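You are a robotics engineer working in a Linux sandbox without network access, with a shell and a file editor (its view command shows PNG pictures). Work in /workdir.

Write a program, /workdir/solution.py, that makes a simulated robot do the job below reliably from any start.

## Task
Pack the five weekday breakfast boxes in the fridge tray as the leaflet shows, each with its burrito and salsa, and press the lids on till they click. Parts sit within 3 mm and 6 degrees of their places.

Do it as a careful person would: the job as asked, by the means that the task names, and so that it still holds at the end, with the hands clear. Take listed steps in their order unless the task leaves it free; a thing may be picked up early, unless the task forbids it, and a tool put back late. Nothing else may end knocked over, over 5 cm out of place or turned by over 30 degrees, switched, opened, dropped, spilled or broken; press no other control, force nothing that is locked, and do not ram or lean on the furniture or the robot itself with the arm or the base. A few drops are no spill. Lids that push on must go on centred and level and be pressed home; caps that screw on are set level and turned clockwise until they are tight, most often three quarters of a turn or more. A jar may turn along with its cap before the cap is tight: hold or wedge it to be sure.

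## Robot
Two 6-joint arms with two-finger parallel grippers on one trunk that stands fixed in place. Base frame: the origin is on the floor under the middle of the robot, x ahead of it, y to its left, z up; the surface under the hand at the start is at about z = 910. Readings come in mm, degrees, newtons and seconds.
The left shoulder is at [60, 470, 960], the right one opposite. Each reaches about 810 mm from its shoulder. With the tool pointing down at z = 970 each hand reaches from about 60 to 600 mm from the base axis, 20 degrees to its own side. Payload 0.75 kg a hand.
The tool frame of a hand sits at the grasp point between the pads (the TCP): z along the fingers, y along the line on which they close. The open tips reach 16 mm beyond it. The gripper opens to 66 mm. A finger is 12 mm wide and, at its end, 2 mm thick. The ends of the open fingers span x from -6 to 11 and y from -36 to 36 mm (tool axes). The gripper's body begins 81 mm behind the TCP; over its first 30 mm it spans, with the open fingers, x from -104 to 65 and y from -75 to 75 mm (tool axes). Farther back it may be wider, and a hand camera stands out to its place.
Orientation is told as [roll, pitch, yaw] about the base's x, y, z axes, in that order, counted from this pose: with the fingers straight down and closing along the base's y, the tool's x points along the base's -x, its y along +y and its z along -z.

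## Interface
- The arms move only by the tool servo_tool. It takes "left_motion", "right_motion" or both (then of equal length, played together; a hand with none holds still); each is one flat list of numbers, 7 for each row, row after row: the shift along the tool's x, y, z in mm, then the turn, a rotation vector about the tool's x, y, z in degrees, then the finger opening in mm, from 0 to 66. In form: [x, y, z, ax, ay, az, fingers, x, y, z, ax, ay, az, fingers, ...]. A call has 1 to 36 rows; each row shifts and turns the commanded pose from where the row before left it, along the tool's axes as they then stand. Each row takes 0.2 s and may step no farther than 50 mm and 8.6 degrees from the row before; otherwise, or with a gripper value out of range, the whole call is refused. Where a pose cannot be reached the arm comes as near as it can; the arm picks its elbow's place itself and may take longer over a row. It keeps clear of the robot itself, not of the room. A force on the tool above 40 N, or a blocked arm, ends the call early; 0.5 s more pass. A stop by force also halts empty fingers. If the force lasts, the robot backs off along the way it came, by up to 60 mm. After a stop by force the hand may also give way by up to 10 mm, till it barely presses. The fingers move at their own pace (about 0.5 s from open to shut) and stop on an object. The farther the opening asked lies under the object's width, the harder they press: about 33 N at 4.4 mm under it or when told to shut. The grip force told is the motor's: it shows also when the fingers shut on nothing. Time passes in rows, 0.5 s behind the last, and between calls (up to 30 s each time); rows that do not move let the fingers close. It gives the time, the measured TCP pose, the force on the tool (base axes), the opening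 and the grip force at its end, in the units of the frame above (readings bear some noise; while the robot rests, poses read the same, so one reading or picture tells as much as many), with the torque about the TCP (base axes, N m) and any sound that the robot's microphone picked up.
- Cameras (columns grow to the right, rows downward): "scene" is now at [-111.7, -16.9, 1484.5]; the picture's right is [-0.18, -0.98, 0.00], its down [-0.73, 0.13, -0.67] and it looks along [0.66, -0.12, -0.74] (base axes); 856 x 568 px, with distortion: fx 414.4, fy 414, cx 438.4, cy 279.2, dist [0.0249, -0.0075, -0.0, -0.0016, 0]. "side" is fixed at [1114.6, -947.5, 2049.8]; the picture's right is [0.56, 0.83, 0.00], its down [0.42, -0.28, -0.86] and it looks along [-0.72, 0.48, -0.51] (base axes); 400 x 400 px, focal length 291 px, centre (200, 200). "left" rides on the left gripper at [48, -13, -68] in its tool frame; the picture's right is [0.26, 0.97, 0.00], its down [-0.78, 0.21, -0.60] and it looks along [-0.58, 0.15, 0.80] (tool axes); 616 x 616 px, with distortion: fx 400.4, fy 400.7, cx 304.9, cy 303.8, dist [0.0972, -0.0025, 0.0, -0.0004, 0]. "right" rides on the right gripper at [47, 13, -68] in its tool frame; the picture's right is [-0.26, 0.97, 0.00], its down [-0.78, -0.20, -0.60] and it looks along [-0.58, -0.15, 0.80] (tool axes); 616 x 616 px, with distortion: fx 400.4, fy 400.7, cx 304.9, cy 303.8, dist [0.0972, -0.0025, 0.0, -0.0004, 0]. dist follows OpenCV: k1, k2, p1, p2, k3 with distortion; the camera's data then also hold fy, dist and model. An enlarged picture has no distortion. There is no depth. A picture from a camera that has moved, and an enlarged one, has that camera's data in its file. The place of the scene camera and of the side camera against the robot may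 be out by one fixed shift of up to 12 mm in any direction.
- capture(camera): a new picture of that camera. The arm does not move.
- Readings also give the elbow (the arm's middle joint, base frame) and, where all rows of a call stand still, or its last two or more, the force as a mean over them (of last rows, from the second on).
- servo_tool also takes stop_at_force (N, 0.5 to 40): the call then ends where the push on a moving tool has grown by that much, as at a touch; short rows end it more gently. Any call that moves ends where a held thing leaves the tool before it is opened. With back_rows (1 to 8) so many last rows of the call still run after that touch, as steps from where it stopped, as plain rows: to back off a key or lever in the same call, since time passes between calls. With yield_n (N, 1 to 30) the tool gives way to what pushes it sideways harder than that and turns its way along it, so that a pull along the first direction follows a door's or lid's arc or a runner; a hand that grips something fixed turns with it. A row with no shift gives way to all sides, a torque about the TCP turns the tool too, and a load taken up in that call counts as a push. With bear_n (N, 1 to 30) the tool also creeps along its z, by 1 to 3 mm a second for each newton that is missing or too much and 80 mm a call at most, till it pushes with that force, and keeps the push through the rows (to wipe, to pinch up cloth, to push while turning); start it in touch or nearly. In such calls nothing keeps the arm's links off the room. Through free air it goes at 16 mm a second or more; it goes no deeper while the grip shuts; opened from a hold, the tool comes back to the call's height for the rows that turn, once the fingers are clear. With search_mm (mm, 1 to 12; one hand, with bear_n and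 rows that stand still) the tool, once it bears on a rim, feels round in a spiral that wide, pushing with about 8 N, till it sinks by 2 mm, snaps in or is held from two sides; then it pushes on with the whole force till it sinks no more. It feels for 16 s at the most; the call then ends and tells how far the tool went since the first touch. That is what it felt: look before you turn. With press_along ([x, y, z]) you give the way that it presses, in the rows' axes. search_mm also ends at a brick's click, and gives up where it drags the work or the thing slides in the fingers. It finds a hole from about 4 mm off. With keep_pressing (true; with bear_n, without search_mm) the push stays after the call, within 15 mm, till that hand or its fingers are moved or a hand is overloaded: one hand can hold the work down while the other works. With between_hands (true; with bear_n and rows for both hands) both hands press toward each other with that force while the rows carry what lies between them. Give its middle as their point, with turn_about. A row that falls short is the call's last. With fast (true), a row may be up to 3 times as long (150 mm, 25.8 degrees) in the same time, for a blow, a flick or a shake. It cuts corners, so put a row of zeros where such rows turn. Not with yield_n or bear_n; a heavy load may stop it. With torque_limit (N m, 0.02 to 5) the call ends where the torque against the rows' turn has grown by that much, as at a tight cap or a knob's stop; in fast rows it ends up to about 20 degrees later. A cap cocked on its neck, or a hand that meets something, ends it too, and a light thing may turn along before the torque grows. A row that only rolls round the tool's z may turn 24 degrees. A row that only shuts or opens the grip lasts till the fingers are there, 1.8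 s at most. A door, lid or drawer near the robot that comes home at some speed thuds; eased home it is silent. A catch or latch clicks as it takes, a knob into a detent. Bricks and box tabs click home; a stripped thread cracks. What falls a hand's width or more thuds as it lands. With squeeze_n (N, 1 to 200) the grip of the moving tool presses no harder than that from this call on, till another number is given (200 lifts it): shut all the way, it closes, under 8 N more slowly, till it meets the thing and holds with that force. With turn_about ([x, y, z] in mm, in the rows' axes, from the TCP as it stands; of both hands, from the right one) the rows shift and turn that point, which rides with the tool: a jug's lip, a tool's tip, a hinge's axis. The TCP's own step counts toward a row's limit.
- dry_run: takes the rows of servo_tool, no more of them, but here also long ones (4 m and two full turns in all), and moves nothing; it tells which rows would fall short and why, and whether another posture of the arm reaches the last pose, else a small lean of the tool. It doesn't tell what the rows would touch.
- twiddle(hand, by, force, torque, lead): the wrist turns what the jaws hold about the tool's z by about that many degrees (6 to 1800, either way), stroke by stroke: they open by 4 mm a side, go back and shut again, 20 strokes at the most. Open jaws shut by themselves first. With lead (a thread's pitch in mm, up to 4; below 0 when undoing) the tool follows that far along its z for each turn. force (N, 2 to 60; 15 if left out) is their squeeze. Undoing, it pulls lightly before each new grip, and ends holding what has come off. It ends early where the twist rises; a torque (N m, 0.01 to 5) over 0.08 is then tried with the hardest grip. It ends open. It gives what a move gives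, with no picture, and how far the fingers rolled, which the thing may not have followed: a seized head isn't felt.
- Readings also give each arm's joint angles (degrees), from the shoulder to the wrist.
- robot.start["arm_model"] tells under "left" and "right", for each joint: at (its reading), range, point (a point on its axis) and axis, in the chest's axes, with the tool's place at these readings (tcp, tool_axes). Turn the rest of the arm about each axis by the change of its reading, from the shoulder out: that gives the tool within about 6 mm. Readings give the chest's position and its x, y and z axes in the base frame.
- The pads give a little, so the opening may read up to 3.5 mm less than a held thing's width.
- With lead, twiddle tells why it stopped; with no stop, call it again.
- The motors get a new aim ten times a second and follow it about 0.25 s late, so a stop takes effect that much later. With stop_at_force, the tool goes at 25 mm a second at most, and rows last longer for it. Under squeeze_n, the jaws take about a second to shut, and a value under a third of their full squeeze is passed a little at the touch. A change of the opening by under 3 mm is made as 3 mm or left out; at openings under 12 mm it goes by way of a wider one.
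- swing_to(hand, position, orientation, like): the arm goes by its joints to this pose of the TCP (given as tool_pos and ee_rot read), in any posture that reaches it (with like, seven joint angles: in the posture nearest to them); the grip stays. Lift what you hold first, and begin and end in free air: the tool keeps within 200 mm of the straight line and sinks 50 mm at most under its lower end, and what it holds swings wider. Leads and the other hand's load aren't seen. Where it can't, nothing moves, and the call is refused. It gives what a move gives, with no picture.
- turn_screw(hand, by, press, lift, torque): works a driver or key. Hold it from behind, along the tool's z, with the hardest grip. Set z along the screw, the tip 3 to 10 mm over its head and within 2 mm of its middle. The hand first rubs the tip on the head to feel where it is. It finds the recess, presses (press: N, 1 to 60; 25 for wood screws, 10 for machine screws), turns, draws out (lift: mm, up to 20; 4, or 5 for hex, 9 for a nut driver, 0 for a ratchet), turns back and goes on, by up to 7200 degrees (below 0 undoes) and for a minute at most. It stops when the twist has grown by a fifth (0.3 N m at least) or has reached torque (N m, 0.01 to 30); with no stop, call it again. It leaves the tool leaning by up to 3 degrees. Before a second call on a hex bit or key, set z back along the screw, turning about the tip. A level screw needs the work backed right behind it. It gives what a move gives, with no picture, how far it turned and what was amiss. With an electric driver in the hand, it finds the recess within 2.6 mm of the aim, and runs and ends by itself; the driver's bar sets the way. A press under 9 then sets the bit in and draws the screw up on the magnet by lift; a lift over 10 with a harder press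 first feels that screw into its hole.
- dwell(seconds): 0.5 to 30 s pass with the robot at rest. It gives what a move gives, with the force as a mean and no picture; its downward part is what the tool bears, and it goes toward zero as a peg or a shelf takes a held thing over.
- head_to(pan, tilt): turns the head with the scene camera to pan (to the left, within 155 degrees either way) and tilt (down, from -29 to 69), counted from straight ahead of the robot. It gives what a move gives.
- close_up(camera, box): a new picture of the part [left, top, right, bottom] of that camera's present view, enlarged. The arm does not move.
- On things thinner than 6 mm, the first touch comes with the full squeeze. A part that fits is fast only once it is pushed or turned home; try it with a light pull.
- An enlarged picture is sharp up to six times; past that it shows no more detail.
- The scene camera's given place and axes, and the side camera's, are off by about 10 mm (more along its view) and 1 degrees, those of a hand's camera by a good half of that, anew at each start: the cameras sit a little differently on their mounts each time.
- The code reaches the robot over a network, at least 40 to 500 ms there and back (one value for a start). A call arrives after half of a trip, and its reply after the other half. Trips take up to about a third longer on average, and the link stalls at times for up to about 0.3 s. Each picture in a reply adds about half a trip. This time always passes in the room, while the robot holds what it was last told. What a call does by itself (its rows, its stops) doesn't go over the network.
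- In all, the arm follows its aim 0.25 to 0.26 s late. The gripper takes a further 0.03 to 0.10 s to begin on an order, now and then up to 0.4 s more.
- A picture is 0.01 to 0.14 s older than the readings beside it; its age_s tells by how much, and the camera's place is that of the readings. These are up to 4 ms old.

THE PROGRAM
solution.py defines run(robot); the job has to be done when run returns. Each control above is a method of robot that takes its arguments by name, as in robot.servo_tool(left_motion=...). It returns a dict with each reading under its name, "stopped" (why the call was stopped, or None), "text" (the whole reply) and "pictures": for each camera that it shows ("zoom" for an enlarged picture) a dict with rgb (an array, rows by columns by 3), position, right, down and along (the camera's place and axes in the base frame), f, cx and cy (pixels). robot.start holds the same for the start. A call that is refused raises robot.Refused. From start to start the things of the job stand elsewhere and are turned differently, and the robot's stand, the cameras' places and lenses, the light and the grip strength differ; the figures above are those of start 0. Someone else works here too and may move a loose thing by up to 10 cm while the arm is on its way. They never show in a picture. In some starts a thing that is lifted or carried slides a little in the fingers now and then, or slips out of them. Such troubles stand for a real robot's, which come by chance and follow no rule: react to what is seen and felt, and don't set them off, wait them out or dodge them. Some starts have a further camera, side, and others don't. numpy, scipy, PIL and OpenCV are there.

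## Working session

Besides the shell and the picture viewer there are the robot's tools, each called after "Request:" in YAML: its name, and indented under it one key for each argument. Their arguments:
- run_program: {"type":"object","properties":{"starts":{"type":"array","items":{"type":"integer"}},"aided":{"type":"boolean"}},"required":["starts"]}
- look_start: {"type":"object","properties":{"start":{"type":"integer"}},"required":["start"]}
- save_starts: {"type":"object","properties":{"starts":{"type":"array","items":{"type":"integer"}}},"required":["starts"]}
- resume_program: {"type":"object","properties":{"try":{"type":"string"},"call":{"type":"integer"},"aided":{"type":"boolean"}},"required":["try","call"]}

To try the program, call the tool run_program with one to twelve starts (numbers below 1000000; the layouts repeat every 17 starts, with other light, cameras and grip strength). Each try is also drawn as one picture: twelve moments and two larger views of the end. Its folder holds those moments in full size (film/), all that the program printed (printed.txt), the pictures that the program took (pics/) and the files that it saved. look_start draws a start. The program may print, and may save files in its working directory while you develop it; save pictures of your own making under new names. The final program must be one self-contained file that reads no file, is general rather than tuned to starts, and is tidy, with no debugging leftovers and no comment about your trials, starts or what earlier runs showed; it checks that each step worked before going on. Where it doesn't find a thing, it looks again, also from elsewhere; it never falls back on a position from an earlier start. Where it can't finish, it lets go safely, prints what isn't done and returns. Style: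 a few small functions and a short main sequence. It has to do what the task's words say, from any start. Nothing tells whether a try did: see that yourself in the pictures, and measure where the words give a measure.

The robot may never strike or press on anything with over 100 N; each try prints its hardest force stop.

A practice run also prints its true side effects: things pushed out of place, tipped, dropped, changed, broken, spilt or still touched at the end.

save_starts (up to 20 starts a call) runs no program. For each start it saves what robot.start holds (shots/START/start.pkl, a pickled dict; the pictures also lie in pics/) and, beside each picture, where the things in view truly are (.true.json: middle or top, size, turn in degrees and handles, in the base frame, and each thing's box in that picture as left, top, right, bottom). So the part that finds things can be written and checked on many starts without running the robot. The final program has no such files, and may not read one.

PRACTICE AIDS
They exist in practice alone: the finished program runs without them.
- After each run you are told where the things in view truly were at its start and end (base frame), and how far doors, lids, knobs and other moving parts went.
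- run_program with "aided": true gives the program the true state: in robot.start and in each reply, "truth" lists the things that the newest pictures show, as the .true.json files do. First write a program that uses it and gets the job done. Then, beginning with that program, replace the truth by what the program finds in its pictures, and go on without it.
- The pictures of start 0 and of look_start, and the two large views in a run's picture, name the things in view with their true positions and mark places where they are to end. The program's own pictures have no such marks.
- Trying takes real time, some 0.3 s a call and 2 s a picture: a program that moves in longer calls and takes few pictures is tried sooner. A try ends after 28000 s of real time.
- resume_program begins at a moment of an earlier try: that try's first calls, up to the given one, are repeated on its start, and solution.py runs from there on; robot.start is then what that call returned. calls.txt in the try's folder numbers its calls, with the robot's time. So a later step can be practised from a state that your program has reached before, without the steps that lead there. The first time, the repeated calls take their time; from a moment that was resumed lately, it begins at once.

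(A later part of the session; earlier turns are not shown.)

```bash
cd /workdir && cat p/g_move.py p/h_look.py
```

```text
# ---------------------------------------------------------------- moving an arm

GIVE = np.array([.2, .15, .09, .3, .3, .3])          # how far each joint yields, in degrees per N m
FRICTION = np.array([.15, .17, .12, .2, .17, .22])    # how far each trails its command, unloaded
TUCKED = np.array([0, 0, 92, 0, 70, 0])
SAFE = TABLE + 72                                    # nothing on the counter stands as high as this


def torques(hand, q, push):
    """The joints' load from the arm's weight, and from pushing on something with the tool."""
    T, axes, points = chain(hand, q)
    elbow, centre, z = points[2], points[3], T[:3, 2]
    masses = [(.8, .3 * points[1] + .7 * elbow, 2), (.73, .35 * elbow + .65 * centre, 3), (.12, centre + 50 * z, 5),
              (.85, centre + 115 * z - 12 * T[:3, 0], 6)]
    loads = [(at, [0, 0, -9.81 * mass], count) for mass, at, count in masses] + [(T[:3, 3], -np.asarray(push), 6)]
    return sum((axes * np.cross(at - points, force)).sum(1) * (np.arange(6) < count) for at, force, count in loads) / 1e3


def eased(count):
    return (1 - np.cos(np.pi * np.arange(1, count + 1) / count)) / 2


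def between(A, B, share):
    R = cv2.Rodrigues(np.radians(untwist(inv(A) @ B)[3:]) * share)[0]
    return pose(A[:3, 3] + share * (B[:3, 3] - A[:3, 3]), A[:3, :3] @ R)


def fewest_moves(J, miss, exact):
    """Joint changes that undo a miss; each joint that moves brings an error of its own, so few do."""
    best = (np.inf,)
    for use in product((0, 1), (1,), *[(0, 1)] * 4):
        A = J * use
        step = np.linalg.solve(A.T @ A + np.eye(6) / 2, exact * use / 2 - A.T @ miss)
        cost = norm(miss + J @ step) ** 2 + np.dot(use, [1.2, 0, 1.2, .4, .3, .2]) + norm(step - exact) ** 2 / 2
        if sum(use) > 1 and cost < best[0]:
            best = (cost, step * [1, 0, 1, 1, 1, 1])
    return best[1]


class Trouble(Exception):
    """A step did not go as planned."""


class Arm:
    """Drives one arm by true tool poses, making up for its sag and for the friction in its joints."""

    def __init__(self, robot, world, hand):
        self.robot, self.world, self.hand = robot, world, hand
        self.reply, self.q = robot.start, joints(robot.start, hand)
        self.sent = None                  # the commanded pose; None while it is not known
        self.opening = OPEN
        self.clicks = 0
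        self.origin = None                # the pose at which the load was taken up
        self.trim = np.zeros((2, 6))      # the lag that the model misses, for each sense and joint

    def call(self, name, **arguments):
        try:
            self.reply = getattr(self.robot, name)(**arguments)
        except self.robot.Refused as refusal:
            raise Trouble(refusal) from None
        self.q = joints(self.reply, self.hand)
        self.clicks += any(sound in self.reply['text'] for sound in ('snap', 'click'))
        return self.reply

    def read(self, name):
        return self.reply[f'{self.hand}_{name}']

    def pose(self):
        return self.world.tool(self.hand, self.q)

    def load(self):
        return next((part for part in self.world.known() if part.hand == self.hand), None)

    def command(self, q, sense=0, push=(0, 0, 0)):
        """The angles to ask for to bring the joints to q, moving in these senses (0: staying put)."""
        load = torques(self.hand, q, push)
        trim = (self.trim[0] * (1 - sense) + self.trim[1] * (1 + sense)) / 2
        return q - GIVE * load + sense * (FRICTION + .075 * abs(load)) + trim

    def swing(self, q):
        """Commands these joint angles outright, which makes the commanded pose known."""
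        T = forward(self.hand, q)
        self.call('swing_to', hand=self.hand, position=T[:3, 3].tolist(), like=np.insert(q, 2, 0).tolist(),
                  orientation=Rotation.from_matrix(T[:3, :3] @ DOWN).as_euler('xyz', degrees=True).tolist())
        self.sent = T

    def send(self, commands, **options):
        """Commands these joint angles one after the other (None: the same again)."""
        if self.sent is None:
            self.call('servo_tool', **{self.hand + '_motion': [*25 * self.pose()[2, :3], 0, 0, 0, self.opening]})
            self.swing(self.command(self.q))
        rows = []
        for q in commands:
            T = self.sent if q is None else forward(self.hand, q)
            step = untwist(inv(self.sent) @ T)
            count = int(max(norm(step[:3]) / 48, norm(step[3:]) / 8.3)) + 1
            way = [self.sent] + [between(self.sent, T, k / count) for k in range(1, count + 1)]
            rows += [[*untwist(inv(A) @ B), self.opening] for A, B in zip(way, way[1:])]
            self.sent = T
        for chunk in np.array_split(rows, (len(rows) + 35) // 36):
            if self.call('servo_tool', **{self.hand + '_motion': chunk.ravel().tolist()}, **options)['stopped']:
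                self.sent = None
                raise Trouble(self.reply['stopped'])

    def follow(self, path, learn=.2, push=(0, 0, 0)):
        """Moves through joint readings and ends with the joints at ease; learns how they trail."""
        commands, last, sense = [], self.q.copy(), np.zeros(6, int)
        for q in path:
            moving = abs(q - last) > .02
            sense[moving], last[moving] = np.sign(q - last)[moving], q[moving]
            commands.append(self.command(q, sense, push))
        self.send(commands + [commands[-1]] * 2 + [self.command(path[-1], 0, push)])
        self.trim[(sense + 1) // 2, range(6)] += learn * abs(sense) * (path[-1] - self.q).clip(-.4, .4)

    def probes(self):
        """The points, in the tool's frame, whose places matter most."""
        part = self.load()
        if part is None:
            return TIP + np.array([(0, 0, 0), (0, 35, 0), (0, -35, 0), (0, 0, 0)])
        length = SIZE[part.kind][0]
        return apply(self.world.pose(part), np.array([(length, 0, 0), (-length, 0, 0), (0, 30, 0), (0, -30, 0)]))

    def misses(self, q, T):
        """How far the probes lie, at joint readings q, from their places at T."""
        return apply(self.world.tool(self.hand, q), self.probes()) - apply(T, self.probes())

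    def levelled(self, T, height=0):
        """The joint readings once the shoulder alone has brought the tool to this height over T."""
        q, radius = self.q.copy(), norm((apply(T, self.probes()).mean(0) - shoulder(self.hand))[:2])
        for _ in range(4):
            q[1] += np.degrees((self.misses(q, T)[:, 2].mean() - height) / radius)
        return q

    def hover(self, T, height):
        """The pose to which the shoulder alone lifts the tool from T."""
        radius = norm((T[:3, 3] - shoulder(self.hand))[:2])
        return self.world.tool(self.hand, self.world.aim(self.hand, T) - [0, np.degrees(height / radius), 0, 0, 0, 0])

    def settle(self, T, tolerance=.8):
        """Sets the other joints so that the shoulder alone can lower the tool to T; gives the error left."""
        for attempt in range(8):
            q = self.levelled(T)
            miss = self.misses(q, T)
            error = norm(miss * [1, 1, .5], axis=1).max()
            if error < tolerance + .1 * attempt or attempt == 7:
                return error
            J = np.array([(self.misses(q + e, T) - miss).ravel() for e in np.eye(6)]).T
            self.follow([self.q + fewest_moves(J, miss.ravel(), self.world.aim(self.hand, T) - q)], .6)

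    def stroke(self, T, height=0, tolerance=np.inf):
        """Moves the shoulder alone to a height over T; gives the error in height that is left."""
        for attempt in range(3):
            way = self.levelled(T, height) - self.q
            self.follow(self.q + eased(int(abs(way[1]) / .7) + 1)[:, None] * way, .5 * (tolerance < np.inf))
            error = self.misses(self.q, T)[:, 2].mean() - height
            if abs(error) < tolerance + .3 * attempt:
                break
        return error

    def bear(self, force):
        """Pushes straight down on what the tool touches, swelling to this force and fading again."""
        swell = np.r_[eased(8), 1, 1, eased(8)[-2::-1], 0]
        self.send([self.command(self.q, 0, (0, 0, -force * share)) for share in swell])

    def within_reach(self, T):
        """The pose, drawn level toward the shoulder if it lies too far."""
        w = self.world.wrist(self.hand, T)
        room = np.sqrt(max((REACH + .5) ** 2 - w[2] ** 2, 0))
        return pose([*(w[:2] * min(room / norm(w[:2]) - 1, 0)), 0]) @ T

    def straight(self, A, B, step):
        count = int(max(norm(B[:3, 3] - A[:3, 3]), 4 * norm(untwist(inv(A) @ B)[3:])) / step * 1.5) + 1
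        return [self.within_reach(between(A, B, share)) for share in eased(count)]

    def points(self):
        """Points on the hand and on what it holds, in the tool's frame."""
        part, points = self.load(), hand_points(OPEN)[0]
        return np.vstack([points, apply(self.world.pose(part), hull_points(part.kind))]) if part else points

    def above(self, T):
        """The pose, lifted until the hand and its load pass over everything."""
        return self.within_reach(raised(T, max(SAFE - apply(T, self.points())[:, 2].min(), 0)))

    def arcs(self, A, B):
        """Ways from A to B round the shoulder that keep a load nearly level, the plainest first."""
        ends = []
        for T in (A, B):
            w = wrist(self.hand, T)
            angles = Rotation.from_matrix(T[:3, :3] @ np.diag([1, -1, -1])).as_euler('ZXY', degrees=True)
            ends.append(np.r_[np.degrees(np.arctan2(w[1], w[0])), norm(w[:2]), w[2], angles])
        start, change = ends[0], ends[1] - ends[0]
        short = wrap(change[3])
        for draw, change[3] in product((0, 50, 110), (short, short - 360 * np.sign(short))):
            share = eased(int(max(norm(A[:3, 3] - B[:3, 3]) / 28, abs(change[3]) / 5.5, draw / 10, 4)) + 1)
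            azimuth, radius, z, yaw, roll, pitch = (start + share[:, None] * change).T
            R = attitude(yaw, -pitch, roll)
            w = turn(2, azimuth)[:, :, 0] * (radius - draw * np.sin(np.pi * share))[:, None] + z[:, None] * [0, 0, 1]
            yield pose(shoulder(self.hand) + w + HAND * R[:, :, 2], R)

    def detours(self, A, B):
        """Ways from A to B joint by joint, with the arm drawn in more and more."""
        ends = self.world.aim(self.hand, np.array([A, B]))
        for share in (0, .25, .5, .75, 1):
            stops = [ends[0], *(ends + share * (TUCKED - ends) * [0, 1, 1, 1, 1, 0]), ends[1]]
            yield [self.world.tool(self.hand, a + part * (b - a)) for a, b in zip(stops, stops[1:])
                   for part in eased(int(abs((b - a) / [2.5, 3, 4, 5, 5, 6]).max()) + 1)]

    def travel(self, T):
        """Goes up, over everything and down to T."""
        here = self.pose()
        A, B, points = self.above(here), self.above(T), self.points()
        needed = min(room_distance(self.world, apply(np.array([A, B]), points)).min() - 2, 12)
        for route in (*self.arcs(A, B), *self.detours(A, B)):
            route = np.array([A] + [self.above(stop) for stop in route])
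            q = self.world.aim(self.hand, route)
            if ((q > LOWEST - 2.5) & (q < HIGHEST + 2.5)).all() and abs(np.diff(q, axis=0)).max() < 35 \
                    and room_distance(self.world, apply(route, points)).min() > needed:
                self.trim *= .7
                way = [*self.straight(here, A, 22), *route[1:], *self.straight(B, T, 22)]
                return self.follow(self.world.aim(self.hand, np.array(way)))
        raise Trouble(f'the {self.hand} arm has no clear way')

    def fingers(self, opening, **options):
        self.opening = opening
        self.send([None] * 2, **options)

    def look(self):
        return observe(self.world, View(self.robot.capture(camera=self.hand), self.reply, self.hand))


# ---------------------------------------------------------------- looking round

# Where each camera goes to look down on the counter: x, y on the hand's own side, z, yaw and tilt.
SURVEY = [(480, 70, 1190, -20, 40), (330, 40, 1200, -35, 30), (320, 280, 1250, -10, 30), (500, 330, 1270, 10, 38),
          (640, 380, 1260, 15, 49), (520, 520, 1270, 30, 38), (330, 500, 1250, 35, 28), (650, 480, 1190, -25, 54),
          (450, 430, 1220, -60, 30), (530, 240, 1240, -50, 40), (360, 150, 1200, -80, 28), (300, 380, 1200, -50, 25)]


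def vantage(hand, x, y, z, yaw, tilt):
    """The tool's pose that puts its camera at x, y, z."""
    R = attitude(yaw, tilt)
    return pose([x, y, z] - R @ MOUNT[hand][:3, 3], R)


def look_from(arm, x, y, z, yaw, tilt):
    s = SIDE[arm.hand]
    arm.opening = OPEN
    arm.travel(vantage(arm.hand, x, s * y, z, s * yaw, tilt))
    return arm.look()


def park(arm):
    """Takes the hand to its own side, out of the other's way."""
    s = SIDE[arm.hand]
    if s * arm.pose()[1, 3] < 380 or arm.pose()[2, 3] < 1100:
        arm.travel(vantage(arm.hand, 380, s * 440, 1230, -np.sign(arm.q[5]) * s * 30, 25))


def take_turn(arms, hand):
    for other in arms.values():
        if other.hand != hand:
            park(other)
    return arms[hand]


def inspect(arm, T, height=230):
    """Looks down on a place from about this height, with as little a turn of the arm as will do."""
    world, hand = arm.world, arm.hand
    yaw, tilt, back = np.meshgrid(np.arange(-180, 180, 10), np.arange(15, 56, 5), np.arange(0, 161, 40))
    R = attitude(yaw.ravel(), tilt.ravel())
    toward = (shoulder(hand) - T[:3, 3]) * [1, 1, 0]
    eye = T[:3, 3] + [0, 0, height] + back.reshape(-1, 1) * toward / norm(toward)
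    tools = pose(eye - R @ MOUNT[hand][:3, 3], R)
    seen = apply(inv(tools @ MOUNT[hand]), T[None, :3, 3])[:, 0]
    astray = norm(seen[:, :2] / seen[:, 2:] - [0, .2], axis=1)
    cost = strain(world, hand, tools) + 12 * astray + back.ravel() / 30
    cost += abs(world.aim(hand, tools) - arm.q).max(1) / 25
    cost[room_distance(world, apply(tools, arm.points())).min(1) < 12] = np.inf
    arm.travel(tools[cost.argmin()])
    return arm.look()


def survey(arms, wanted):
    """Looks round with both hands until the wanted parts are found; False if some stay missing."""
    for views in (SURVEY[:7], SURVEY[7:]):
        for hand in SIDE:
            for view in views:
                if all(part.base is not None for part in wanted):
                    return True
                look_from(take_turn(arms, hand), *view)
    return all(part.base is not None for part in wanted)
```

```bash
cd /workdir && cat p/i_job.py; cat exp/dev.py exp/e8.py exp/r1.py exp/mkresume.py build.sh
```

```text
# ---------------------------------------------------------------- picking and placing

HOVER, NEAR = 45, 12
SQUEEZE = {'box': 25, 'burrito': 6, 'cup': 12, 'lid': 15}


def offset(kind, A, B):
    """How far apart two poses of a part are: level distance and turn."""
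    D = inv(B) @ A
    return norm(D[:2, 3]), abs(wrap(heading(D), {'box': 360, 'cup': 1e-6}.get(kind, 180)))


def alike(kind, T, other):
    """Of the poses in which a part looks as it does at T, the nearest to the other."""
    turns = T @ pose([0, 0, 0], turn(2, np.arange(0, 360, {'box': 360, 'cup': 1}.get(kind, 180))))
    return turns[(turns[:, :3, :3] * other[:3, :3]).sum((1, 2)).argmax()]


def vagueness(arm, part):
    """The standard error of the part's place against this hand."""
    x, y, *_, yaw = np.diag(arm.world.spread(arm, part))
    return np.sqrt(x + y + yaw * (part.kind != 'cup') * np.radians(SIZE[part.kind][0]) ** 2)


def slipping(world, part, doubt):
    """The root of a covariance for a held part that may slide and turn about the fingertips."""
    back = inv(world.pose(part)) @ pose(TIP)
    R, arm = back[:3, :3], np.radians(np.cross(back[:3, 3], np.eye(3)).T)
    return np.block([[R, arm @ R], [0 * R, R]]) * doubt


def approach(arm, part, tool):
    """Hovers over a part and measures it anew, since someone may have moved it; gives the tool's pose at it."""
    world, expected = arm.world, arm.world.pose(part)

    def seen_there(fits):
        if part.base is None or np.greater(offset(part.kind, world.pose(part), expected), (6, 5)).any():
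            raise Trouble(f'the {part} has moved')
        return part in fits and vagueness(arm, part) < 1.2

    arm.travel(arm.hover(tool, HOVER))
    world.loosen(part, resting(3, 2))
    if not seen_there(arm.look()):
        seen_there(inspect(arm, expected, 200))
        arm.travel(arm.hover(tool, HOVER))
        seen_there(arm.look())
    return alike(part.kind, world.pose(part), expected) @ inv(expected) @ tool


def holds(arm, grasp):
    return abs(arm.read('opening') - grasp.width + 1) < 6


def pick(arm, part, grasp, tool):
    world = arm.world
    arm.opening = grasp.opening
    T = approach(arm, part, tool)
    arm.settle(T)
    if arm.stroke(T, 0, 1.2) > 4:
        raise Trouble(f'the fingers did not get down at the {part}')
    arm.fingers(0, squeeze_n=SQUEEZE[part.kind] if grasp.width > 10 else 200)
    arm.origin = arm.pose()
    world.put(part, inv(arm.origin) @ world.pose(part), np.zeros(6), arm.hand)
    world.loosen(part, slipping(world, part, [.7, 1.5, .7, 1.5, 1.5, 1.5]))
    if not holds(arm, grasp):
        raise Trouble(f'the fingers missed the {part}')
    arm.stroke(T, HOVER)
    check_load(arm, part, grasp)


def check_load(arm, part, grasp):
    """Measures how the part sits in the fingers, where it may have slid."""
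    for doubt in ([1, .2, 1, .3, 2, .3], [5, .5, 5, 1, 8, 1]):
        arm.world.loosen(part, slipping(arm.world, part, doubt))
        if holds(arm, grasp) and part in arm.look():
            return
    raise Trouble(f'the {part} has slipped')


def release(arm, T, opening):
    """Opens the fingers, only a little while they are low, and lifts them clear."""
    arm.fingers(opening)
    arm.stroke(T, HOVER)
    arm.opening = OPEN
    arm.stroke(T, 2 * HOVER)


def place(arm, part, grasp, target, tool):
    """Sets the held part down with the tool near the given pose; target() tells where, by the newest pictures."""
    world = arm.world

    def aim():
        return alike(part.kind, target(), tool @ world.pose(part)) @ inv(world.pose(part))

    arm.travel(arm.hover(aim(), HOVER))
    check_load(arm, part, grasp)
    arm.settle(aim())
    arm.stroke(aim(), NEAR)
    check_load(arm, part, grasp)
    T = aim()
    if arm.settle(T) > 2.5:
        raise Trouble(f'the {part} does not get over its place')
    opening = min(arm.read('opening') + (5 if grasp.width > 10 else 14), OPEN)
    heights = [h for h in np.arange(-.5, 9) if clearance(world, apply(raised(T, h), hand_points(opening)[0])).min() > 1.2]
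    if not heights or arm.stroke(T, heights[0], 2) > 4.5:
        raise Trouble(f'the {part} does not go down')
    down = arm.pose() @ world.pose(part)
    world.put(part, pose([*down[:2, 3], target()[2, 3]], turn(2, heading(down))), [1.5, 1.5, 1, .7, .7, 1.5])
    release(arm, T, opening)
    if part.kind == 'lid' and target()[2, 3] > TABLE + 20:
        return
    if part not in arm.look():
        inspect(arm, down, 200)
    if part.base is None:
        raise Trouble(f'the {part} is not where it was put')


def carry(arms, part, day):
    """Takes a part one leg of the way to its place; False if no way leads there."""
    world = arms['left'].world
    goal = goal_pose(world, part.kind, day)
    cost, grasp, start, spot = plan(world, part, goal)
    if cost == np.inf:
        return False
    arm, index = take_turn(arms, grasp.hand), start.options.index(grasp)
    target = (lambda: goal_pose(world, part.kind, day)) if spot.T is goal else (lambda: spot.T)
    grasp.cost += 3       # stays if the carry fails, so that the next try differs
    pick(arm, part, grasp, start.tool(index))
    place(arm, part, grasp, target, spot.tool(index))
    grasp.cost -= 3
    if spot.T is goal:
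        part.day = day
    return True


# ---------------------------------------------------------------- working on lids with the fingertips

def touch(arms, lid, options, costs):
    """Sets the shut fingertips on a lid in the cheapest of these ways; gives the arm and its tool's pose."""
    world = arms['left'].world
    spot = Spot(world, lid, world.pose(lid), options, False).check()
    costs = spot.costs + costs
    if np.isinf(costs.min()):
        raise Trouble('no hand reaches a lid')
    variant, index = np.unravel_index(costs.argmin(), costs.shape)
    arm, T = take_turn(arms, options[index].hand), spot.tools[variant, index]
    arm.opening = 0
    if lid.day is None:
        T = approach(arm, lid, T)
    else:
        arm.travel(arm.hover(T, HOVER))
    arm.settle(T, 1.5)
    arm.stroke(T, 7)
    return arm, T


def drag(arms, lid):
    """Draws a lid that lies too far for a grasp toward the robot."""
    world = arms['left'].world
    start = world.pose(lid)
    way = np.array([450, 450 * np.sign(start[1, 3]), TABLE]) - start[:3, 3]
    way *= min(120 / norm(way), 1)
    options = touches(-50, -25, 0, 25, 50)
    end = Spot(world, lid, pose(way) @ start, options, False)
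    arm, T = touch(arms, lid, options, end.costs + [option.cost for option in options])
    path = world.aim(arm.hand, np.array(arm.straight(T, pose(way) @ T, 10)))
    arm.follow(path, 0, np.array([0, 0, -6]) + 3 * way / norm(way))
    arm.opening = OPEN
    arm.stroke(pose(way) @ T, HOVER)
    lid.base = None
    inspect(arm, pose(way / 2) @ start, 280)


def press(arms, lid):
    """Presses on a lid, and harder if it does not click."""
    options = touches(0)
    arm, T = touch(arms, lid, options, [3 * norm(option.T[:2, 2]) + (option.T[2, 0] < 0) for option in options])
    arm.stroke(T, -2)
    for force in (15, 30):
        arm.bear(force)
        if any(other.clicks for other in arms.values()):
            lid.shut = True
            break
    arm.stroke(T, HOVER)


# ---------------------------------------------------------------- the job

def recover(arms):
    """Frees the hands after trouble, and looks for what has gone astray."""
    for arm in arms.values():
        part = arm.load()
        if part and arm.read('opening') > 1:
            arm.travel(arm.hover(arm.origin, HOVER))
            arm.settle(arm.origin, 2)
            arm.stroke(arm.origin, 1, 3)
        here = arm.pose()
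        if part:
            part.base = part.hand = None
        if part or here[2, 3] < SAFE + HOVER:
            release(arm, here, min(arm.read('opening') + 5, OPEN))
            inspect(arm, pose([*here[:2, 3], TABLE]), 290)


def filled(world, kind, day):
    return next((part for part in world.parts if (part.kind, part.day) == (kind, day)), None)


def advance(arms, kind, days):
    """Does the next thing toward filling these days with parts of one kind; False if nothing can be done."""
    world = arms['left'].world
    loose = [part for part in world.standing() if part.kind == kind and part.day is None]
    for day in days:
        goal = goal_pose(world, kind, day)
        for part in sorted(loose, key=lambda part: norm((world.pose(part) - goal)[:3, 3])):
            if part.hue == LEAFLET[kind][day] and carry(arms, part, day):
                if kind == 'lid' and part.day is not None:
                    press(arms, part)
                return True
    if kind == 'lid' and loose:
        drag(arms, min(loose, key=lambda part: world.pose(part)[0, 3]))
        return True
    missing = [part for part in world.parts if part.kind == kind and part.base is None]
    return bool(missing) and survey(arms, missing[:1])


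def pack(arms, kind):
    world, troubled = arms['left'].world, False
    for _ in range(25):
        days = [day for day in range(4, -1, -1) if not filled(world, kind, day)]
        try:
            if troubled:
                recover(arms)
            troubled = False
            if not days or not advance(arms, kind, days):
                return not days
        except Trouble as trouble:
            print('Trying again:', trouble)
            troubled = True
    return False


import pickle as _pk, time as _tm
_LOG=open('log.txt','w'); _N=[0]; _T0=_tm.time()
def dlog(*a): print(*a,file=_LOG,flush=True)
np.set_printoptions(precision=1,suppress=True,linewidth=200)
def snapshot(w): return dict(x=w.x.copy(),P=w.P.astype(np.float32),parts=[(p.base,p.hand,p.day,p.shut) for p in w.parts],last_q=dict(w.last_q),leaflet=w.leaflet)
_last={}
def tdiff(r):
    out=[]
    for t in r.get('truth') or []:
        c=np.array(t['centre']); k=t['name'].split()[-1][:3]
        near=[(norm(c-v),kk) for kk,v in _last.items() if kk[0]==k]
        dist,key=min(near) if near else (1e9,None)
        if dist>20: _last[(k,len(_last))]=c
        elif dist>0:
            if c[2]<943 and abs(c[2]-_last[key][2])<2: out.append(f'{k}{c.astype(int).tolist()}{(c-_last[key]).astype(int).tolist()}')
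            _last[key]=c
    if out: dlog('   ~',_N[0],*out)
_call=Arm.call
def _dcall(self,name,**a):
    r=_call(self,name,**a); _N[0]+=1
    tdiff(r)
    extra=[l for l in r['text'].split('\n') if l and not l.startswith(('t:','left','right','chest','head'))]
    if r.get('stopped') or (extra and name!='capture'): dlog('   !',_N[0],name,r.get('stopped'),extra)
    return r
Arm.call=_dcall
_look=Arm.look
def _dlook(self,*a,**k):
    t=_tm.process_time(); p=self.load(); before=p and self.world.pose(p); known=self.world.known(); f=_look(self,*a,**k); now=self.world.known()
    dlog('  look',_N[0],self.hand[0],'t=%.0f'%self.reply['t'],' '.join('%s%s:%.2f/%d'%(p.hue[0],p.kind[:3],x.match,x.seen) for p,x in f.items()),
         *(['held',untwist(inv(before)@self.world.pose(p)),'op',self.read('opening')] if p and p.hand else []),*['+'+str(q) for q in now if q not in known],*['LOST '+str(q) for q in known if q not in now]); return f
Arm.look=_dlook
_View=View
class View(_View):
    def __init__(self,shot,reply,hand):
        _View.__init__(self,shot,reply,hand); _N[0]+=1; p=self.lens; tdiff(shot)
        pic=dict(p); pic['rgb']=cv2.imencode('.png',p['rgb'])[1]
        with open('looks.pkl','ab') as f: _pk.dump(dict(n=_N[0],hand=hand,pic=pic,reply=reply,truth=shot.get('truth'),world=snapshot(_W[0])),f)
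_W=[None]; _winit=World.__init__
def _dinit(self): _winit(self); _W[0]=self
World.__init__=_dinit
def perr(arm,T):
    A=arm.pose(); return np.r_[apply(A,TIP[None])[0]-apply(T,TIP[None])[0],untwist(inv(T)@A)[3:]]
_settle=Arm.settle
def _dsettle(self,T,*a,**k):
    n=_N[0]; r=_settle(self,T,*a,**k); dlog('   settle',_N[0],'%.1f'%r,'n',_N[0]-n,'d=%.0f'%norm(self.world.wrist(self.hand,T))); return r
Arm.settle=_dsettle
_stroke=Arm.stroke
def _dstroke(self,T,h=0,*a,**k):
    n=_N[0]; r=_stroke(self,T,h,*a,**k)
    if h<20: dlog('   stroke',_N[0],h,'%.1f'%r,'n',_N[0]-n,self.misses(self.levelled(T),T)[:2].ravel(),'F',self.read('ft_force'))
    return r
Arm.stroke=_dstroke
_fingers=Arm.fingers
def _dfingers(self,o,**k):
    n=self.reply['t']; r=_fingers(self,o,**k); dlog('   fingers',_N[0],o,'->',self.read('opening'),self.read('grip_force'),'%.1fs'%(self.reply['t']-n)); return r
Arm.fingers=_dfingers
def desc(g):
    t=np.degrees(np.arctan2(np.hypot(*g.T[:2,2]),-g.T[2,2]))*np.sign(g.T[2,0]+1e-9); tip=apply(g.T,TIP[None])[0]
    return f"{g.hand[0].upper()}{'p' if g.width<10 else ''}{tip[0]:.0f}/{t:.0f}"
def show(w):
    for p in w.parts: dlog(' ',p,'?' if p.base is None else '%.1f %.1f %.1f %.1f'%(*w.pose(p)[:3,3],heading(w.pose(p))),p.hand or '',p.day)
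def tr(part,w):
    return '?' if part.base is None else '(%.0f,%.0f,%.0f,%.0f)'%(*w.pose(part)[:3,3],heading(w.pose(part)))
def _wrap(name,fmt):
    f=globals()[name]
    def g(*a,**k):
        dlog(name.upper(),_N[0],fmt(*a,**k))
        try: return f(*a,**k)
        except Trouble as e: dlog('TROUBLE in',name,e); raise
    globals()[name]=g
_wrap('pick',lambda arm,part,g,T:f'{part} {tr(part,arm.world)} {desc(g)}')
_wrap('drag',lambda arms,lid:tr(lid,_W[0])); _wrap('press',lambda arms,lid:tr(lid,_W[0])); _wrap('recover',lambda arms:''); _wrap('survey',lambda arms,w:len(w))
_wrap('inspect',lambda arm,T,h=0:T[:2,3])
_place=place
def place(arm,part,grasp,target,tool):
    dlog('PLACE',_N[0],part,target()[:3,3],round(heading(target())))
    try: _place(arm,part,grasp,target,tool)
    except Trouble as e: dlog('TROUBLE in place',e); raise
    dlog('   result',untwist(inv(target())@alike(part.kind,arm.world.pose(part),target())))
_snaps={}
_advance=advance
def advance(arms,kind,days):
    _snaps[_N[0]]=dict(world=snapshot(_W[0]),arms={h:dict(sent=a.sent,opening=a.opening,trim=a.trim.copy(),origin=a.origin) for h,a in arms.items()},kind=kind)
    with open('snaps.pkl','ab') as f: _pk.dump((_N[0],_snaps.pop(_N[0])),f)
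    dlog('ADVANCE',_N[0],kind,days); return _advance(arms,kind,days)
_send=Arm.send
def _dsend(self,c,**k):
    r=_send(self,c,**k)
    if len(c)==3 and c[0] is c[1] and c[0] is not None: dlog('   pushed',_N[0],self.read('ft_force'),apply(self.pose(),TIP[None])[0])
    return r
Arm.send=_dsend
def run(robot):
    world=World(); arms={h:Arm(robot,world,h) for h in SIDE}
    try:
        for arm in arms.values():
            T=vantage(arm.hand,380,SIDE[arm.hand]*440,1230,SIDE[arm.hand]*30,25); arm.swing(inverse(arm.hand,T)); arm.look()
        survey(arms,world.parts); world.leaflet=leaflet_span(world); show(world)
        for kind in LEAFLET:
            if not pack(arms,kind): print('not done',kind); break
        for arm in arms.values(): park(arm)
    except Trouble as e: print('stop',e)
    finally:
        show(world); _pk.dump(snapshot(world),open('world.pkl','wb')); print(round(_tm.time()-_T0))
def run(robot):
    world,arms=resumed(robot)
    try:
        lid=max([p for p in world.parts if p.kind=='lid' and p.base is not None],key=lambda p:world.pose(p)[0,3])
        options=touches(0); arm,T=touch(arms,lid,options,[o.cost for o in options]); arm.stroke(T,0,1.5)
        way=np.array([-12.,0,0]); dlog(T)
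        for f in (4,8,12):
            path=world.aim(arm.hand,np.array(arm.straight(T,pose(way)@T,5))); T=pose(way)@T
            arm.follow(path,0,np.array([-f/2,0,-f])); dlog('drag',f,arm.read('ft_force'),perr(arm,T)); arm.look()
        arm.stroke(T,HOVER); arm.opening=OPEN; inspect(arm,world.pose(lid),250); dlog(tr(lid,world))
        for i in range(3):
            for a in arms.values(): a.clicks=0
            advance(arms,'lid',[d for d in (4,3,2,1,0) if not filled(world,'lid',d)])
    except Trouble as e: print('stop',e)
    finally:
        show(world); print(round(_tm.time()-_T0))
import sys,pickle,base64,zlib,subprocess
run,n,main=sys.argv[1],int(sys.argv[2]),sys.argv[3]
S={}
with open(f'/workdir/runs/{run}/snaps.pkl','rb') as f:
    while True:
        try: k,s=pickle.load(f); S[k]=s
        except EOFError: break
b=base64.b64encode(zlib.compress(pickle.dumps(S[n]))).decode()
open('/workdir/exp/_r.py','w').write(f'''
def resumed(robot):
    import base64,zlib
    s=_pk.loads(zlib.decompress(base64.b64decode("{b}"))); w=s['world']; W=World(); _N[0]={n}+1
    W.x=w['x'].copy(); W.P=w['P'].astype(float); W.P=(W.P+W.P.T)/2+1e-6*np.eye(len(W.x)); W.last_q=dict(w['last_q']); W.leaflet=w['leaflet']
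    for p,(b,h,d,*r) in zip(W.parts,w['parts']):
        p.base,p.hand,p.day=b,h,d
        if r: p.shut=r[0]
    robot.start=robot.dwell(seconds=.5); arms={{h:Arm(robot,W,h) for h in SIDE}}
    for h,a in arms.items(): a.__dict__.update(s['arms'][h])
    return W,arms
''')
subprocess.run(['/workdir/build.sh','exp/_r.py',main])
#!/bin/bash
cd /workdir; cat p/[a-y]_*.py exp/dev.py "$@" > solution.py
```

```bash
cd /workdir && cat runs/020_start4/log.txt | tail -120; ls runs/020_start4; cat exp/base.py
```

```text
  look 532 r t=1233 clid:0.98/45
   settle 534 1.0 n 2 d=590
   stroke 535 7 -1.4 n 1 [-1.3  1.1  0.  -1.2  1.1 -0.1] F [5.4, 0.3, -0.8]
   stroke 537 0 1.3 n 2 [-0.2  2.7  0.   0.1  2.8 -0.2] F [-2.4, -0.7, -1.0]
[[   0.7    0.3    0.7  771.5]
 [   0.2   -0.9    0.2 -412.3]
 [   0.7    0.    -0.7  951. ]
 [   0.     0.     0.     1. ]]
drag 4 [3.7, 0.4, 2.7] [-1.2  1.7  0.5  0.4 -0.1 -0.3]
  look 539 r t=1244 clid:1.00/32
drag 8 [-4.1, 0.1, 3.7] [-0.8  1.7  1.1  0.6  0.  -0.3]
  look 541 r t=1246 clid:1.00/45
drag 12 [7.6, 1.3, -0.5] [ -5.3   3.8 -23.5   1.5  -2.5  -0.3]
  look 543 r t=1249 
INSPECT 544 [ 784.2 -408.2]
  look 546 r t=1256 clid:1.00/43 clid:1.00/63
(789,-405,910,118)
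ADVANCE 546 lid [4, 3, 2, 1, 0]
PICK 546 clear lid (545,-407,910,89) R-30/28
  look 548 r t=1262 clid:0.98/64
   settle 550 0.9 n 2 d=511
   stroke 551 0 -0.6 n 1 [-1.5 -1.4 -0.  -1.5 -1.1 -0.1] F [1.2, 0.6, -0.3]
   fingers 552 0 -> 54.9 14.2 1.6s
  look 554 r t=1273 clid:0.93/41 held [-0.1  1.   0.6 -0.1 -0.8 -0.1] op 54.6
PLACE 554 clear lid [ 552.2 -251.5  940.6] 0
  look 557 r t=1288 bbox:0.70/63 clid:0.97/40 held [ 0.9 -0.4 -0.7 -0.2  2.   0.3] op 54.6
   settle 558 0.9 n 1 d=450
   stroke 559 12 1.4 n 1 [-0.4  1.   0.3 -0.4  0.4 -0.3] F [4.2, 2.9, 0.8]
  look 560 r t=1293 bbox:0.64/56 clid:0.61/41 held [ 2.6  0.7 -0.   0.4 -1.2  0.3] op 57.4
   settle 562 0.7 n 2 d=453
   stroke 565 -0.5 3.0 n 3 [ 0.6 -0.1  0.4  0.6  0.1 -0.4] F [1.9, 0.2, 2.3]
   fingers 566 62.4 -> 62.3 0.0 1.3s
   result [ 0.7  0.  -0.  -0.1  0.  -0.1]
PRESS 568 (553,-251,941,-1)
   settle 570 0.9 n 1 d=549
   stroke 571 7 -1.8 n 1 [-2.1 -1.   0.  -1.8 -1.  -0.5] F [7.9, 3.5, 3.8]
   stroke 572 -2 7.1 n 1 [-1.7 -0.9  0.  -1.4 -0.9 -0.6] F [7.9, 4.2, 6.7]
   ~ 573 cup[498, -245, 940][0, -1, 0]
   ~ 574 cup[497, -245, 940][-1, 0, 0] box[554, -245, 932][-1, 0, 0] bur[580, -246, 941][0, -1, 0]
ADVANCE 575 lid [3, 2, 1, 0]
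PICK 575 clear lid (649,-436,910,101) R45/41
  look 577 r t=1334 clid:1.00/69
   settle 578 0.8 n 1 d=600
   stroke 579 0 0.4 n 1 [-1.3  0.3  0.  -1.3  0.1 -0.2] F [-6.4, -0.8, -1.7]
   fingers 580 0 -> 54.9 14.1 1.5s
  look 582 r t=1344 clid:0.98/46 held [-0.2  0.7 -0.2  0.1 -0.7 -0.6] op 54.6
PLACE 582 clear lid [ 552.9 -166.1  940.1] -1
  look 584 r t=1349 clid:0.78/45 held [-0.9  0.3 -1.2  0.7  0.8  0.1] op 54.6
   settle 586 0.8 n 2 d=519
   stroke 587 12 -1.0 n 1 [ 0.6  0.8 -0.6  0.5 -0.2  0.6] F [4.7, 4.4, 0.2]
  look 588 r t=1356 clid:0.91/46 held [ 1.1 -0.2  1.3 -0.6 -1.  -0.1] op 57.0
   settle 589 0.9 n 1 d=517
   ~ 590 bur[580, -159, 941][0, 1, 0] box[554, -159, 932][0, 1, 0]
   ~ 591 cup[500, -162, 940][1, 0, 0]
   stroke 591 -0.5 1.7 n 2 [ 0.6 -0.5 -0.9  0.6  2.1  0.9] F [2.6, 1.4, 1.9]
   fingers 592 62.0 -> 62.3 0.0 1.2s
   result [ 0.6  0.8 -0.  -0.1  0.2  0.9]
PRESS 594 (554,-165,940,-180)
   settle 596 1.1 n 1 d=551
   stroke 597 7 -1.6 n 1 [-2.6 -1.1  0.  -2.4 -1.  -0.6] F [-0.1, 0.1, -0.3]
   stroke 598 -2 6.6 n 1 [-2.8 -1.3  0.  -2.6 -1.3 -0.6] F [-1.3, -0.5, 2.1]
   ~ 599 bur[580, -160, 941][0, -1, 0] cup[499, -162, 940][-1, 0, 0] box[554, -160, 932][0, -1, 0]
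   ~ 600 tra[546, -74, 918][-1, 0, 0] bur[579, -160, 941][-1, 0, 0] cup[499, -163, 940][0, -1, 0] box[553, -160, 932][-1, 0, 0]
   ! 600 servo_tool None ['heard: snap']
ADVANCE 601 lid [2, 1, 0]
PICK 601 clear lid (436,-527,910,87) R-30/35
  look 603 r t=1394 clid:0.96/67
   settle 605 0.6 n 2 d=420
   stroke 606 0 0.2 n 1 [ 1.1 -0.7  0.   1.1 -1.3 -0.3] F [2.9, 0.3, -0.7]
   fingers 607 0 -> 54.6 12.8 1.7s
  look 609 r t=1406 clid:0.83/42 held [-0.1  0.2  0.1  0.2  0.2 -0.4] op 54.6
PLACE 609 clear lid [553.  -81.8 940.5] -1
  look 611 r t=1413 ybox:0.63/78 clid:0.71/45 held [ 0.7 -0.   0.3 -0.5  1.9 -0.4] op 54.6
   settle 616 0.7 n 5 d=549
   stroke 617 12 -0.4 n 1 [-2.1 -1.5 -0.4 -2.1 -0.4  0.4] F [6.1, 6.5, 0.3]
  look 618 r t=1424 ybox:0.65/71 clid:0.89/44 held [ 0.1 -0.   0.1 -0.4  0.6 -0.1] op 57.0
   settle 624 0.6 n 6 d=551
   ~ 625 box[553, -75, 932][-1, 0, 0] bur[577, -77, 941][-1, 0, 0] cup[498, -76, 940][-1, 0, 0]
   ~ 627 box[553, -76, 932][0, -1, 0]
   stroke 627 -0.5 2.0 n 3 [-2.6 -0.6 -0.7 -2.7 -1.7  0.7] F [2.0, 2.4, -2.4]
   ~ 628 box[553, -75, 932][0, 1, 0]
   fingers 628 62.0 -> 62.3 0.1 1.4s
   result [-2.6 -1.1  0.  -0.3  0.  -0.4]
PRESS 630 (550,-83,940,179)
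   settle 631 1.2 n 0 d=563
   stroke 632 7 -1.1 n 1 [-3.  -0.1  0.  -2.7 -0.  -0. ] F [-3.7, -3.1, -2.5]
   stroke 633 -2 5.8 n 1 [-3.   0.1  0.  -2.6  0.2 -0. ] F [7.6, 7.1, 6.0]
  grey tray 545.5 -79.8 910.0 -0.5  None
  red box 557.0 92.7 916.5 -0.7  0
  orange box 556.6 4.5 916.5 -0.5  1
  yellow box 553.0 -81.7 916.5 -0.5  2
  green box 553.0 -166.1 916.1 -0.7  3
  blue box 552.2 -251.5 916.6 -0.5  4
  red burrito 577.2 -82.9 918.8 1.3  2
  green burrito 583.1 2.9 919.2 -179.5  1
  red burrito 577.3 -251.7 918.9 0.5  4
  green burrito 578.1 -166.0 918.8 179.7  3
  red burrito 583.2 92.5 918.5 -0.7  0
  red cup 499.6 92.2 919.3 77.8  0
  red cup 500.1 3.9 919.1 69.5  1
  green cup 497.6 -81.7 919.0 89.9  2
  green cup 497.5 -167.8 918.9 8.7  3
  red cup 495.5 -250.2 919.6 -131.2  4
  clear lid 550.4 -82.9 940.5 179.1  2
  clear lid 325.6 -505.8 910.2 95.6  None
  clear lid 552.9 -251.5 940.6 -0.5  4
  clear lid 553.6 -165.3 940.1 -179.9  3
  clear lid 788.6 -404.7 909.8 117.7  None
calls.txt
film
film.png
log.txt
looks.pkl
pics
printed.txt
snaps.pkl
solution.py
import glob,pickle,time,sys,json
for f in sorted(glob.glob('/workdir/p/[a-y]_*.py')): exec(compile(open(f).read(),f,'exec'))
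np.set_printoptions(precision=2,suppress=True,linewidth=200)
def save(name,im): cv2.imwrite('/workdir/v/'+name+'.png',np.ascontiguousarray(im[:,:,::-1]))
def tile(ims,n):
    h=max(i.shape[0] for i in ims); w=max(i.shape[1] for i in ims)
    ims=[cv2.copyMakeBorder(i,0,h-i.shape[0],0,w-i.shape[1],0) for i in ims]
    while len(ims)%n: ims.append(ims[0]*0)
    return np.vstack([np.hstack(ims[i:i+n]) for i in range(0,len(ims),n)])
def small(im,s): return cv2.resize(im,(s,s),interpolation=cv2.INTER_AREA)
def dots(im,uv,col,r=1.3):
    for u in uv:
        if abs(u).max()<2000: cv2.circle(im,(int(round(u[0]*8)),int(round(u[1]*8))),int(r*8),col,-1,cv2.LINE_AA,3)
def drawfit(im,view,fit,r=1.3):
    if not hasattr(fit,'good'): return
    uv=view.project(apply(fit.T,fit.edges[:,:3])); dots(im,uv[fit.good],(0,255,255),r); dots(im,uv[~fit.good],(255,0,255),r)
def views007(st):
    L=pickle.load(open(f'/workdir/runs/007_start{st}/log.pkl','rb'))
    return [View({'pictures':{d['hand']:d['pic']}},d['r'],d['hand']) for d in L],L

def looks(run):
    out=[]
    with open(f'/workdir/runs/{run}/looks.pkl','rb') as f:
        while True:
            try: out.append(pickle.load(f))
            except EOFError: return out
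def restore(s):
    W=World(); W.x=s['x'].copy(); W.P=s['P'].astype(float); W.last_q=dict(s['last_q']); W.leaflet=s['leaflet']
    for p,(b,h,d,*_) in zip(W.parts,s["parts"]): p.base,p.hand,p.day=b,h,d
    return W
def mkview(d):
    pic=dict(d['pic']); pic['rgb']=cv2.imdecode(pic['rgb'],1); return View({'pictures':{d['hand']:pic}},d['reply'],d['hand'])
def replay(run,ns,parts=None,n=3,name='a',size=616):
    L=[d for d in looks(run) if d['n'] in ns]; ims=[]
    for d in L:
        W=restore(d['world']); v=mkview(d); im=cv2.imdecode(d['pic']['rgb'],1); W.arrive(v); v.hide_fingers(W.relative(v,None))
        for p in W.known():
            if p.hand not in (None,v.hand) or (parts and p.kind not in parts): continue
            uv=v.project(apply(W.relative(v,p),corners(p.kind)))
            if (uv.max(0)<0).any() or (uv.min(0)>616).any(): continue
            try: f=W.fit(v,p)
            except Exception as e: print(d['n'],p,'ERR'); continue
            drawfit(im,v,f,2)
            if f.seen>=10: print(d['n'],p,p.hand,'%.2f/%d'%(f.match,f.seen),untwist(inv(W.relative(v,p))@f.T))
        cv2.putText(im,str(d['n']),(5,25),0,.8,(255,255,0),2); ims.append(small(im,size))
    save(name,tile(ims,n))
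def timeline(run,f=lambda t:True):
    last={}
    for d in looks(run):
        out=[]
        for t in d['truth'] or []:
            c=np.array(t['centre']); k=t['name'].split()[-1][:3]
            if not f(t): continue
            near=[(norm(c-v),kk) for kk,v in last.items() if kk[0]==k]
            dist,key=min(near) if near else (1e9,None)
            if dist>20: last[(k,len(last))]=c
            elif dist>0: out.append(f'{k}{c.astype(int).tolist()}{(c-last[key]).astype(int).tolist()}'); last[key]=c
        if out: print(d['n'],*out)
```

View /workdir/start0/pics/000_scene.png

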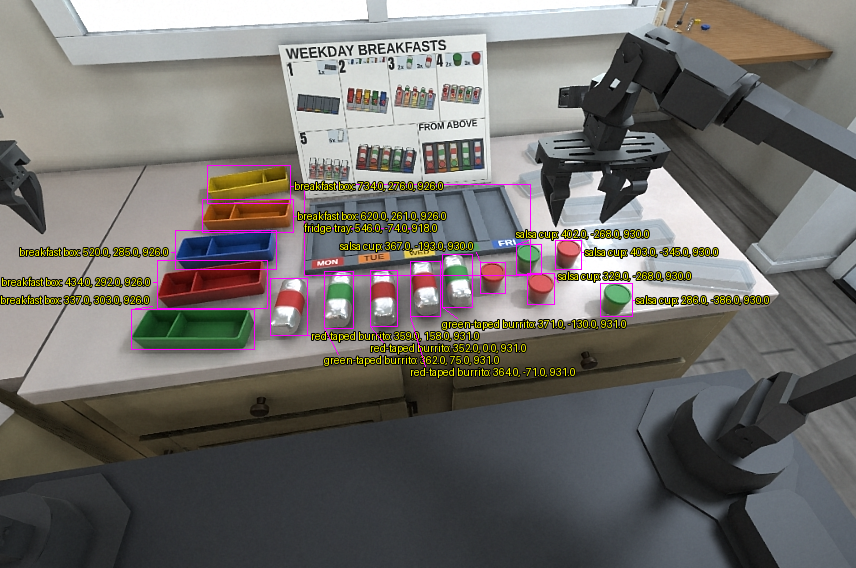

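```bash
cd /workdir && ls runs/020_start4/film runs/020_start4/pics | head -60; tail -45 runs/020_start4/calls.txt | cut -c1-220; cat runs/020_start4/printed.txt | tail
```

```text
runs/020_start4/film:
00_1210s.png
01_1210s.png
02_1281s.png
03_1281s.png
04_1281s.png
05_1349s.png
06_1349s.png
07_1421s.png
08_1421s.png
09_1421s.png
10_1464s.png
11_1464s.png

runs/020_start4/pics:
585_right.json
585_right.png
590_right.json
590_right.png
597_right.json
597_right.png
599_right.json
599_right.png
601_right.json
601_right.png
604_right.json
604_right.png
606_right.json
606_right.png
612_right.json
612_right.png
616_right.json
616_right.png
619_right.json
619_right.png
636_right.json
636_right.png
641_right.json
641_right.png
644_right.json
644_right.png
648_right.json
648_right.png
663_right.json
663_right.png
669_right.json
669_right.png
671_right.json
671_right.png
679_right.json
679_right.png
592 1362.2 s servo_tool
593 1364.7 s servo_tool
594 1367.2 s servo_tool
595 1370.2 s servo_tool
596 1371.7 s servo_tool
597 1374.2 s servo_tool
598 1375.8 s servo_tool
599 1380.1 s servo_tool
600 1384.4 s servo_tool
601 1386.9 s servo_tool
602 1393.7 s servo_tool
603 1393.9 s capture
604 1395.9 s servo_tool
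605 1397.4 s servo_tool
606 1400.4 s servo_tool
607 1402.1 s servo_tool
608 1405.6 s servo_tool
609 1405.8 s capture
610 1412.6 s servo_tool
611 1412.7 s capture
612 1414.9 s servo_tool
613 1416.4 s servo_tool
614 1417.9 s servo_tool
615 1419.4 s servo_tool
616 1420.9 s servo_tool
617 1423.7 s servo_tool
618 1423.9 s capture
619 1426.0 s servo_tool
620 1427.5 s servo_tool
621 1429.0 s servo_tool
622 1430.4 s servo_tool
623 1431.9 s servo_tool
624 1433.4 s servo_tool
625 1436.0 s servo_tool
626 1437.5 s servo_tool
627 1438.9 s servo_tool
628 1440.3 s servo_tool
629 1443.0 s servo_tool
630 1445.5 s servo_tool
631 1448.3 s servo_tool
632 1450.9 s servo_tool
633 1452.6 s servo_tool
634 1456.9 s servo_tool
635 1461.2 s servo_tool
636 1463.6 s servo_tool
386
```

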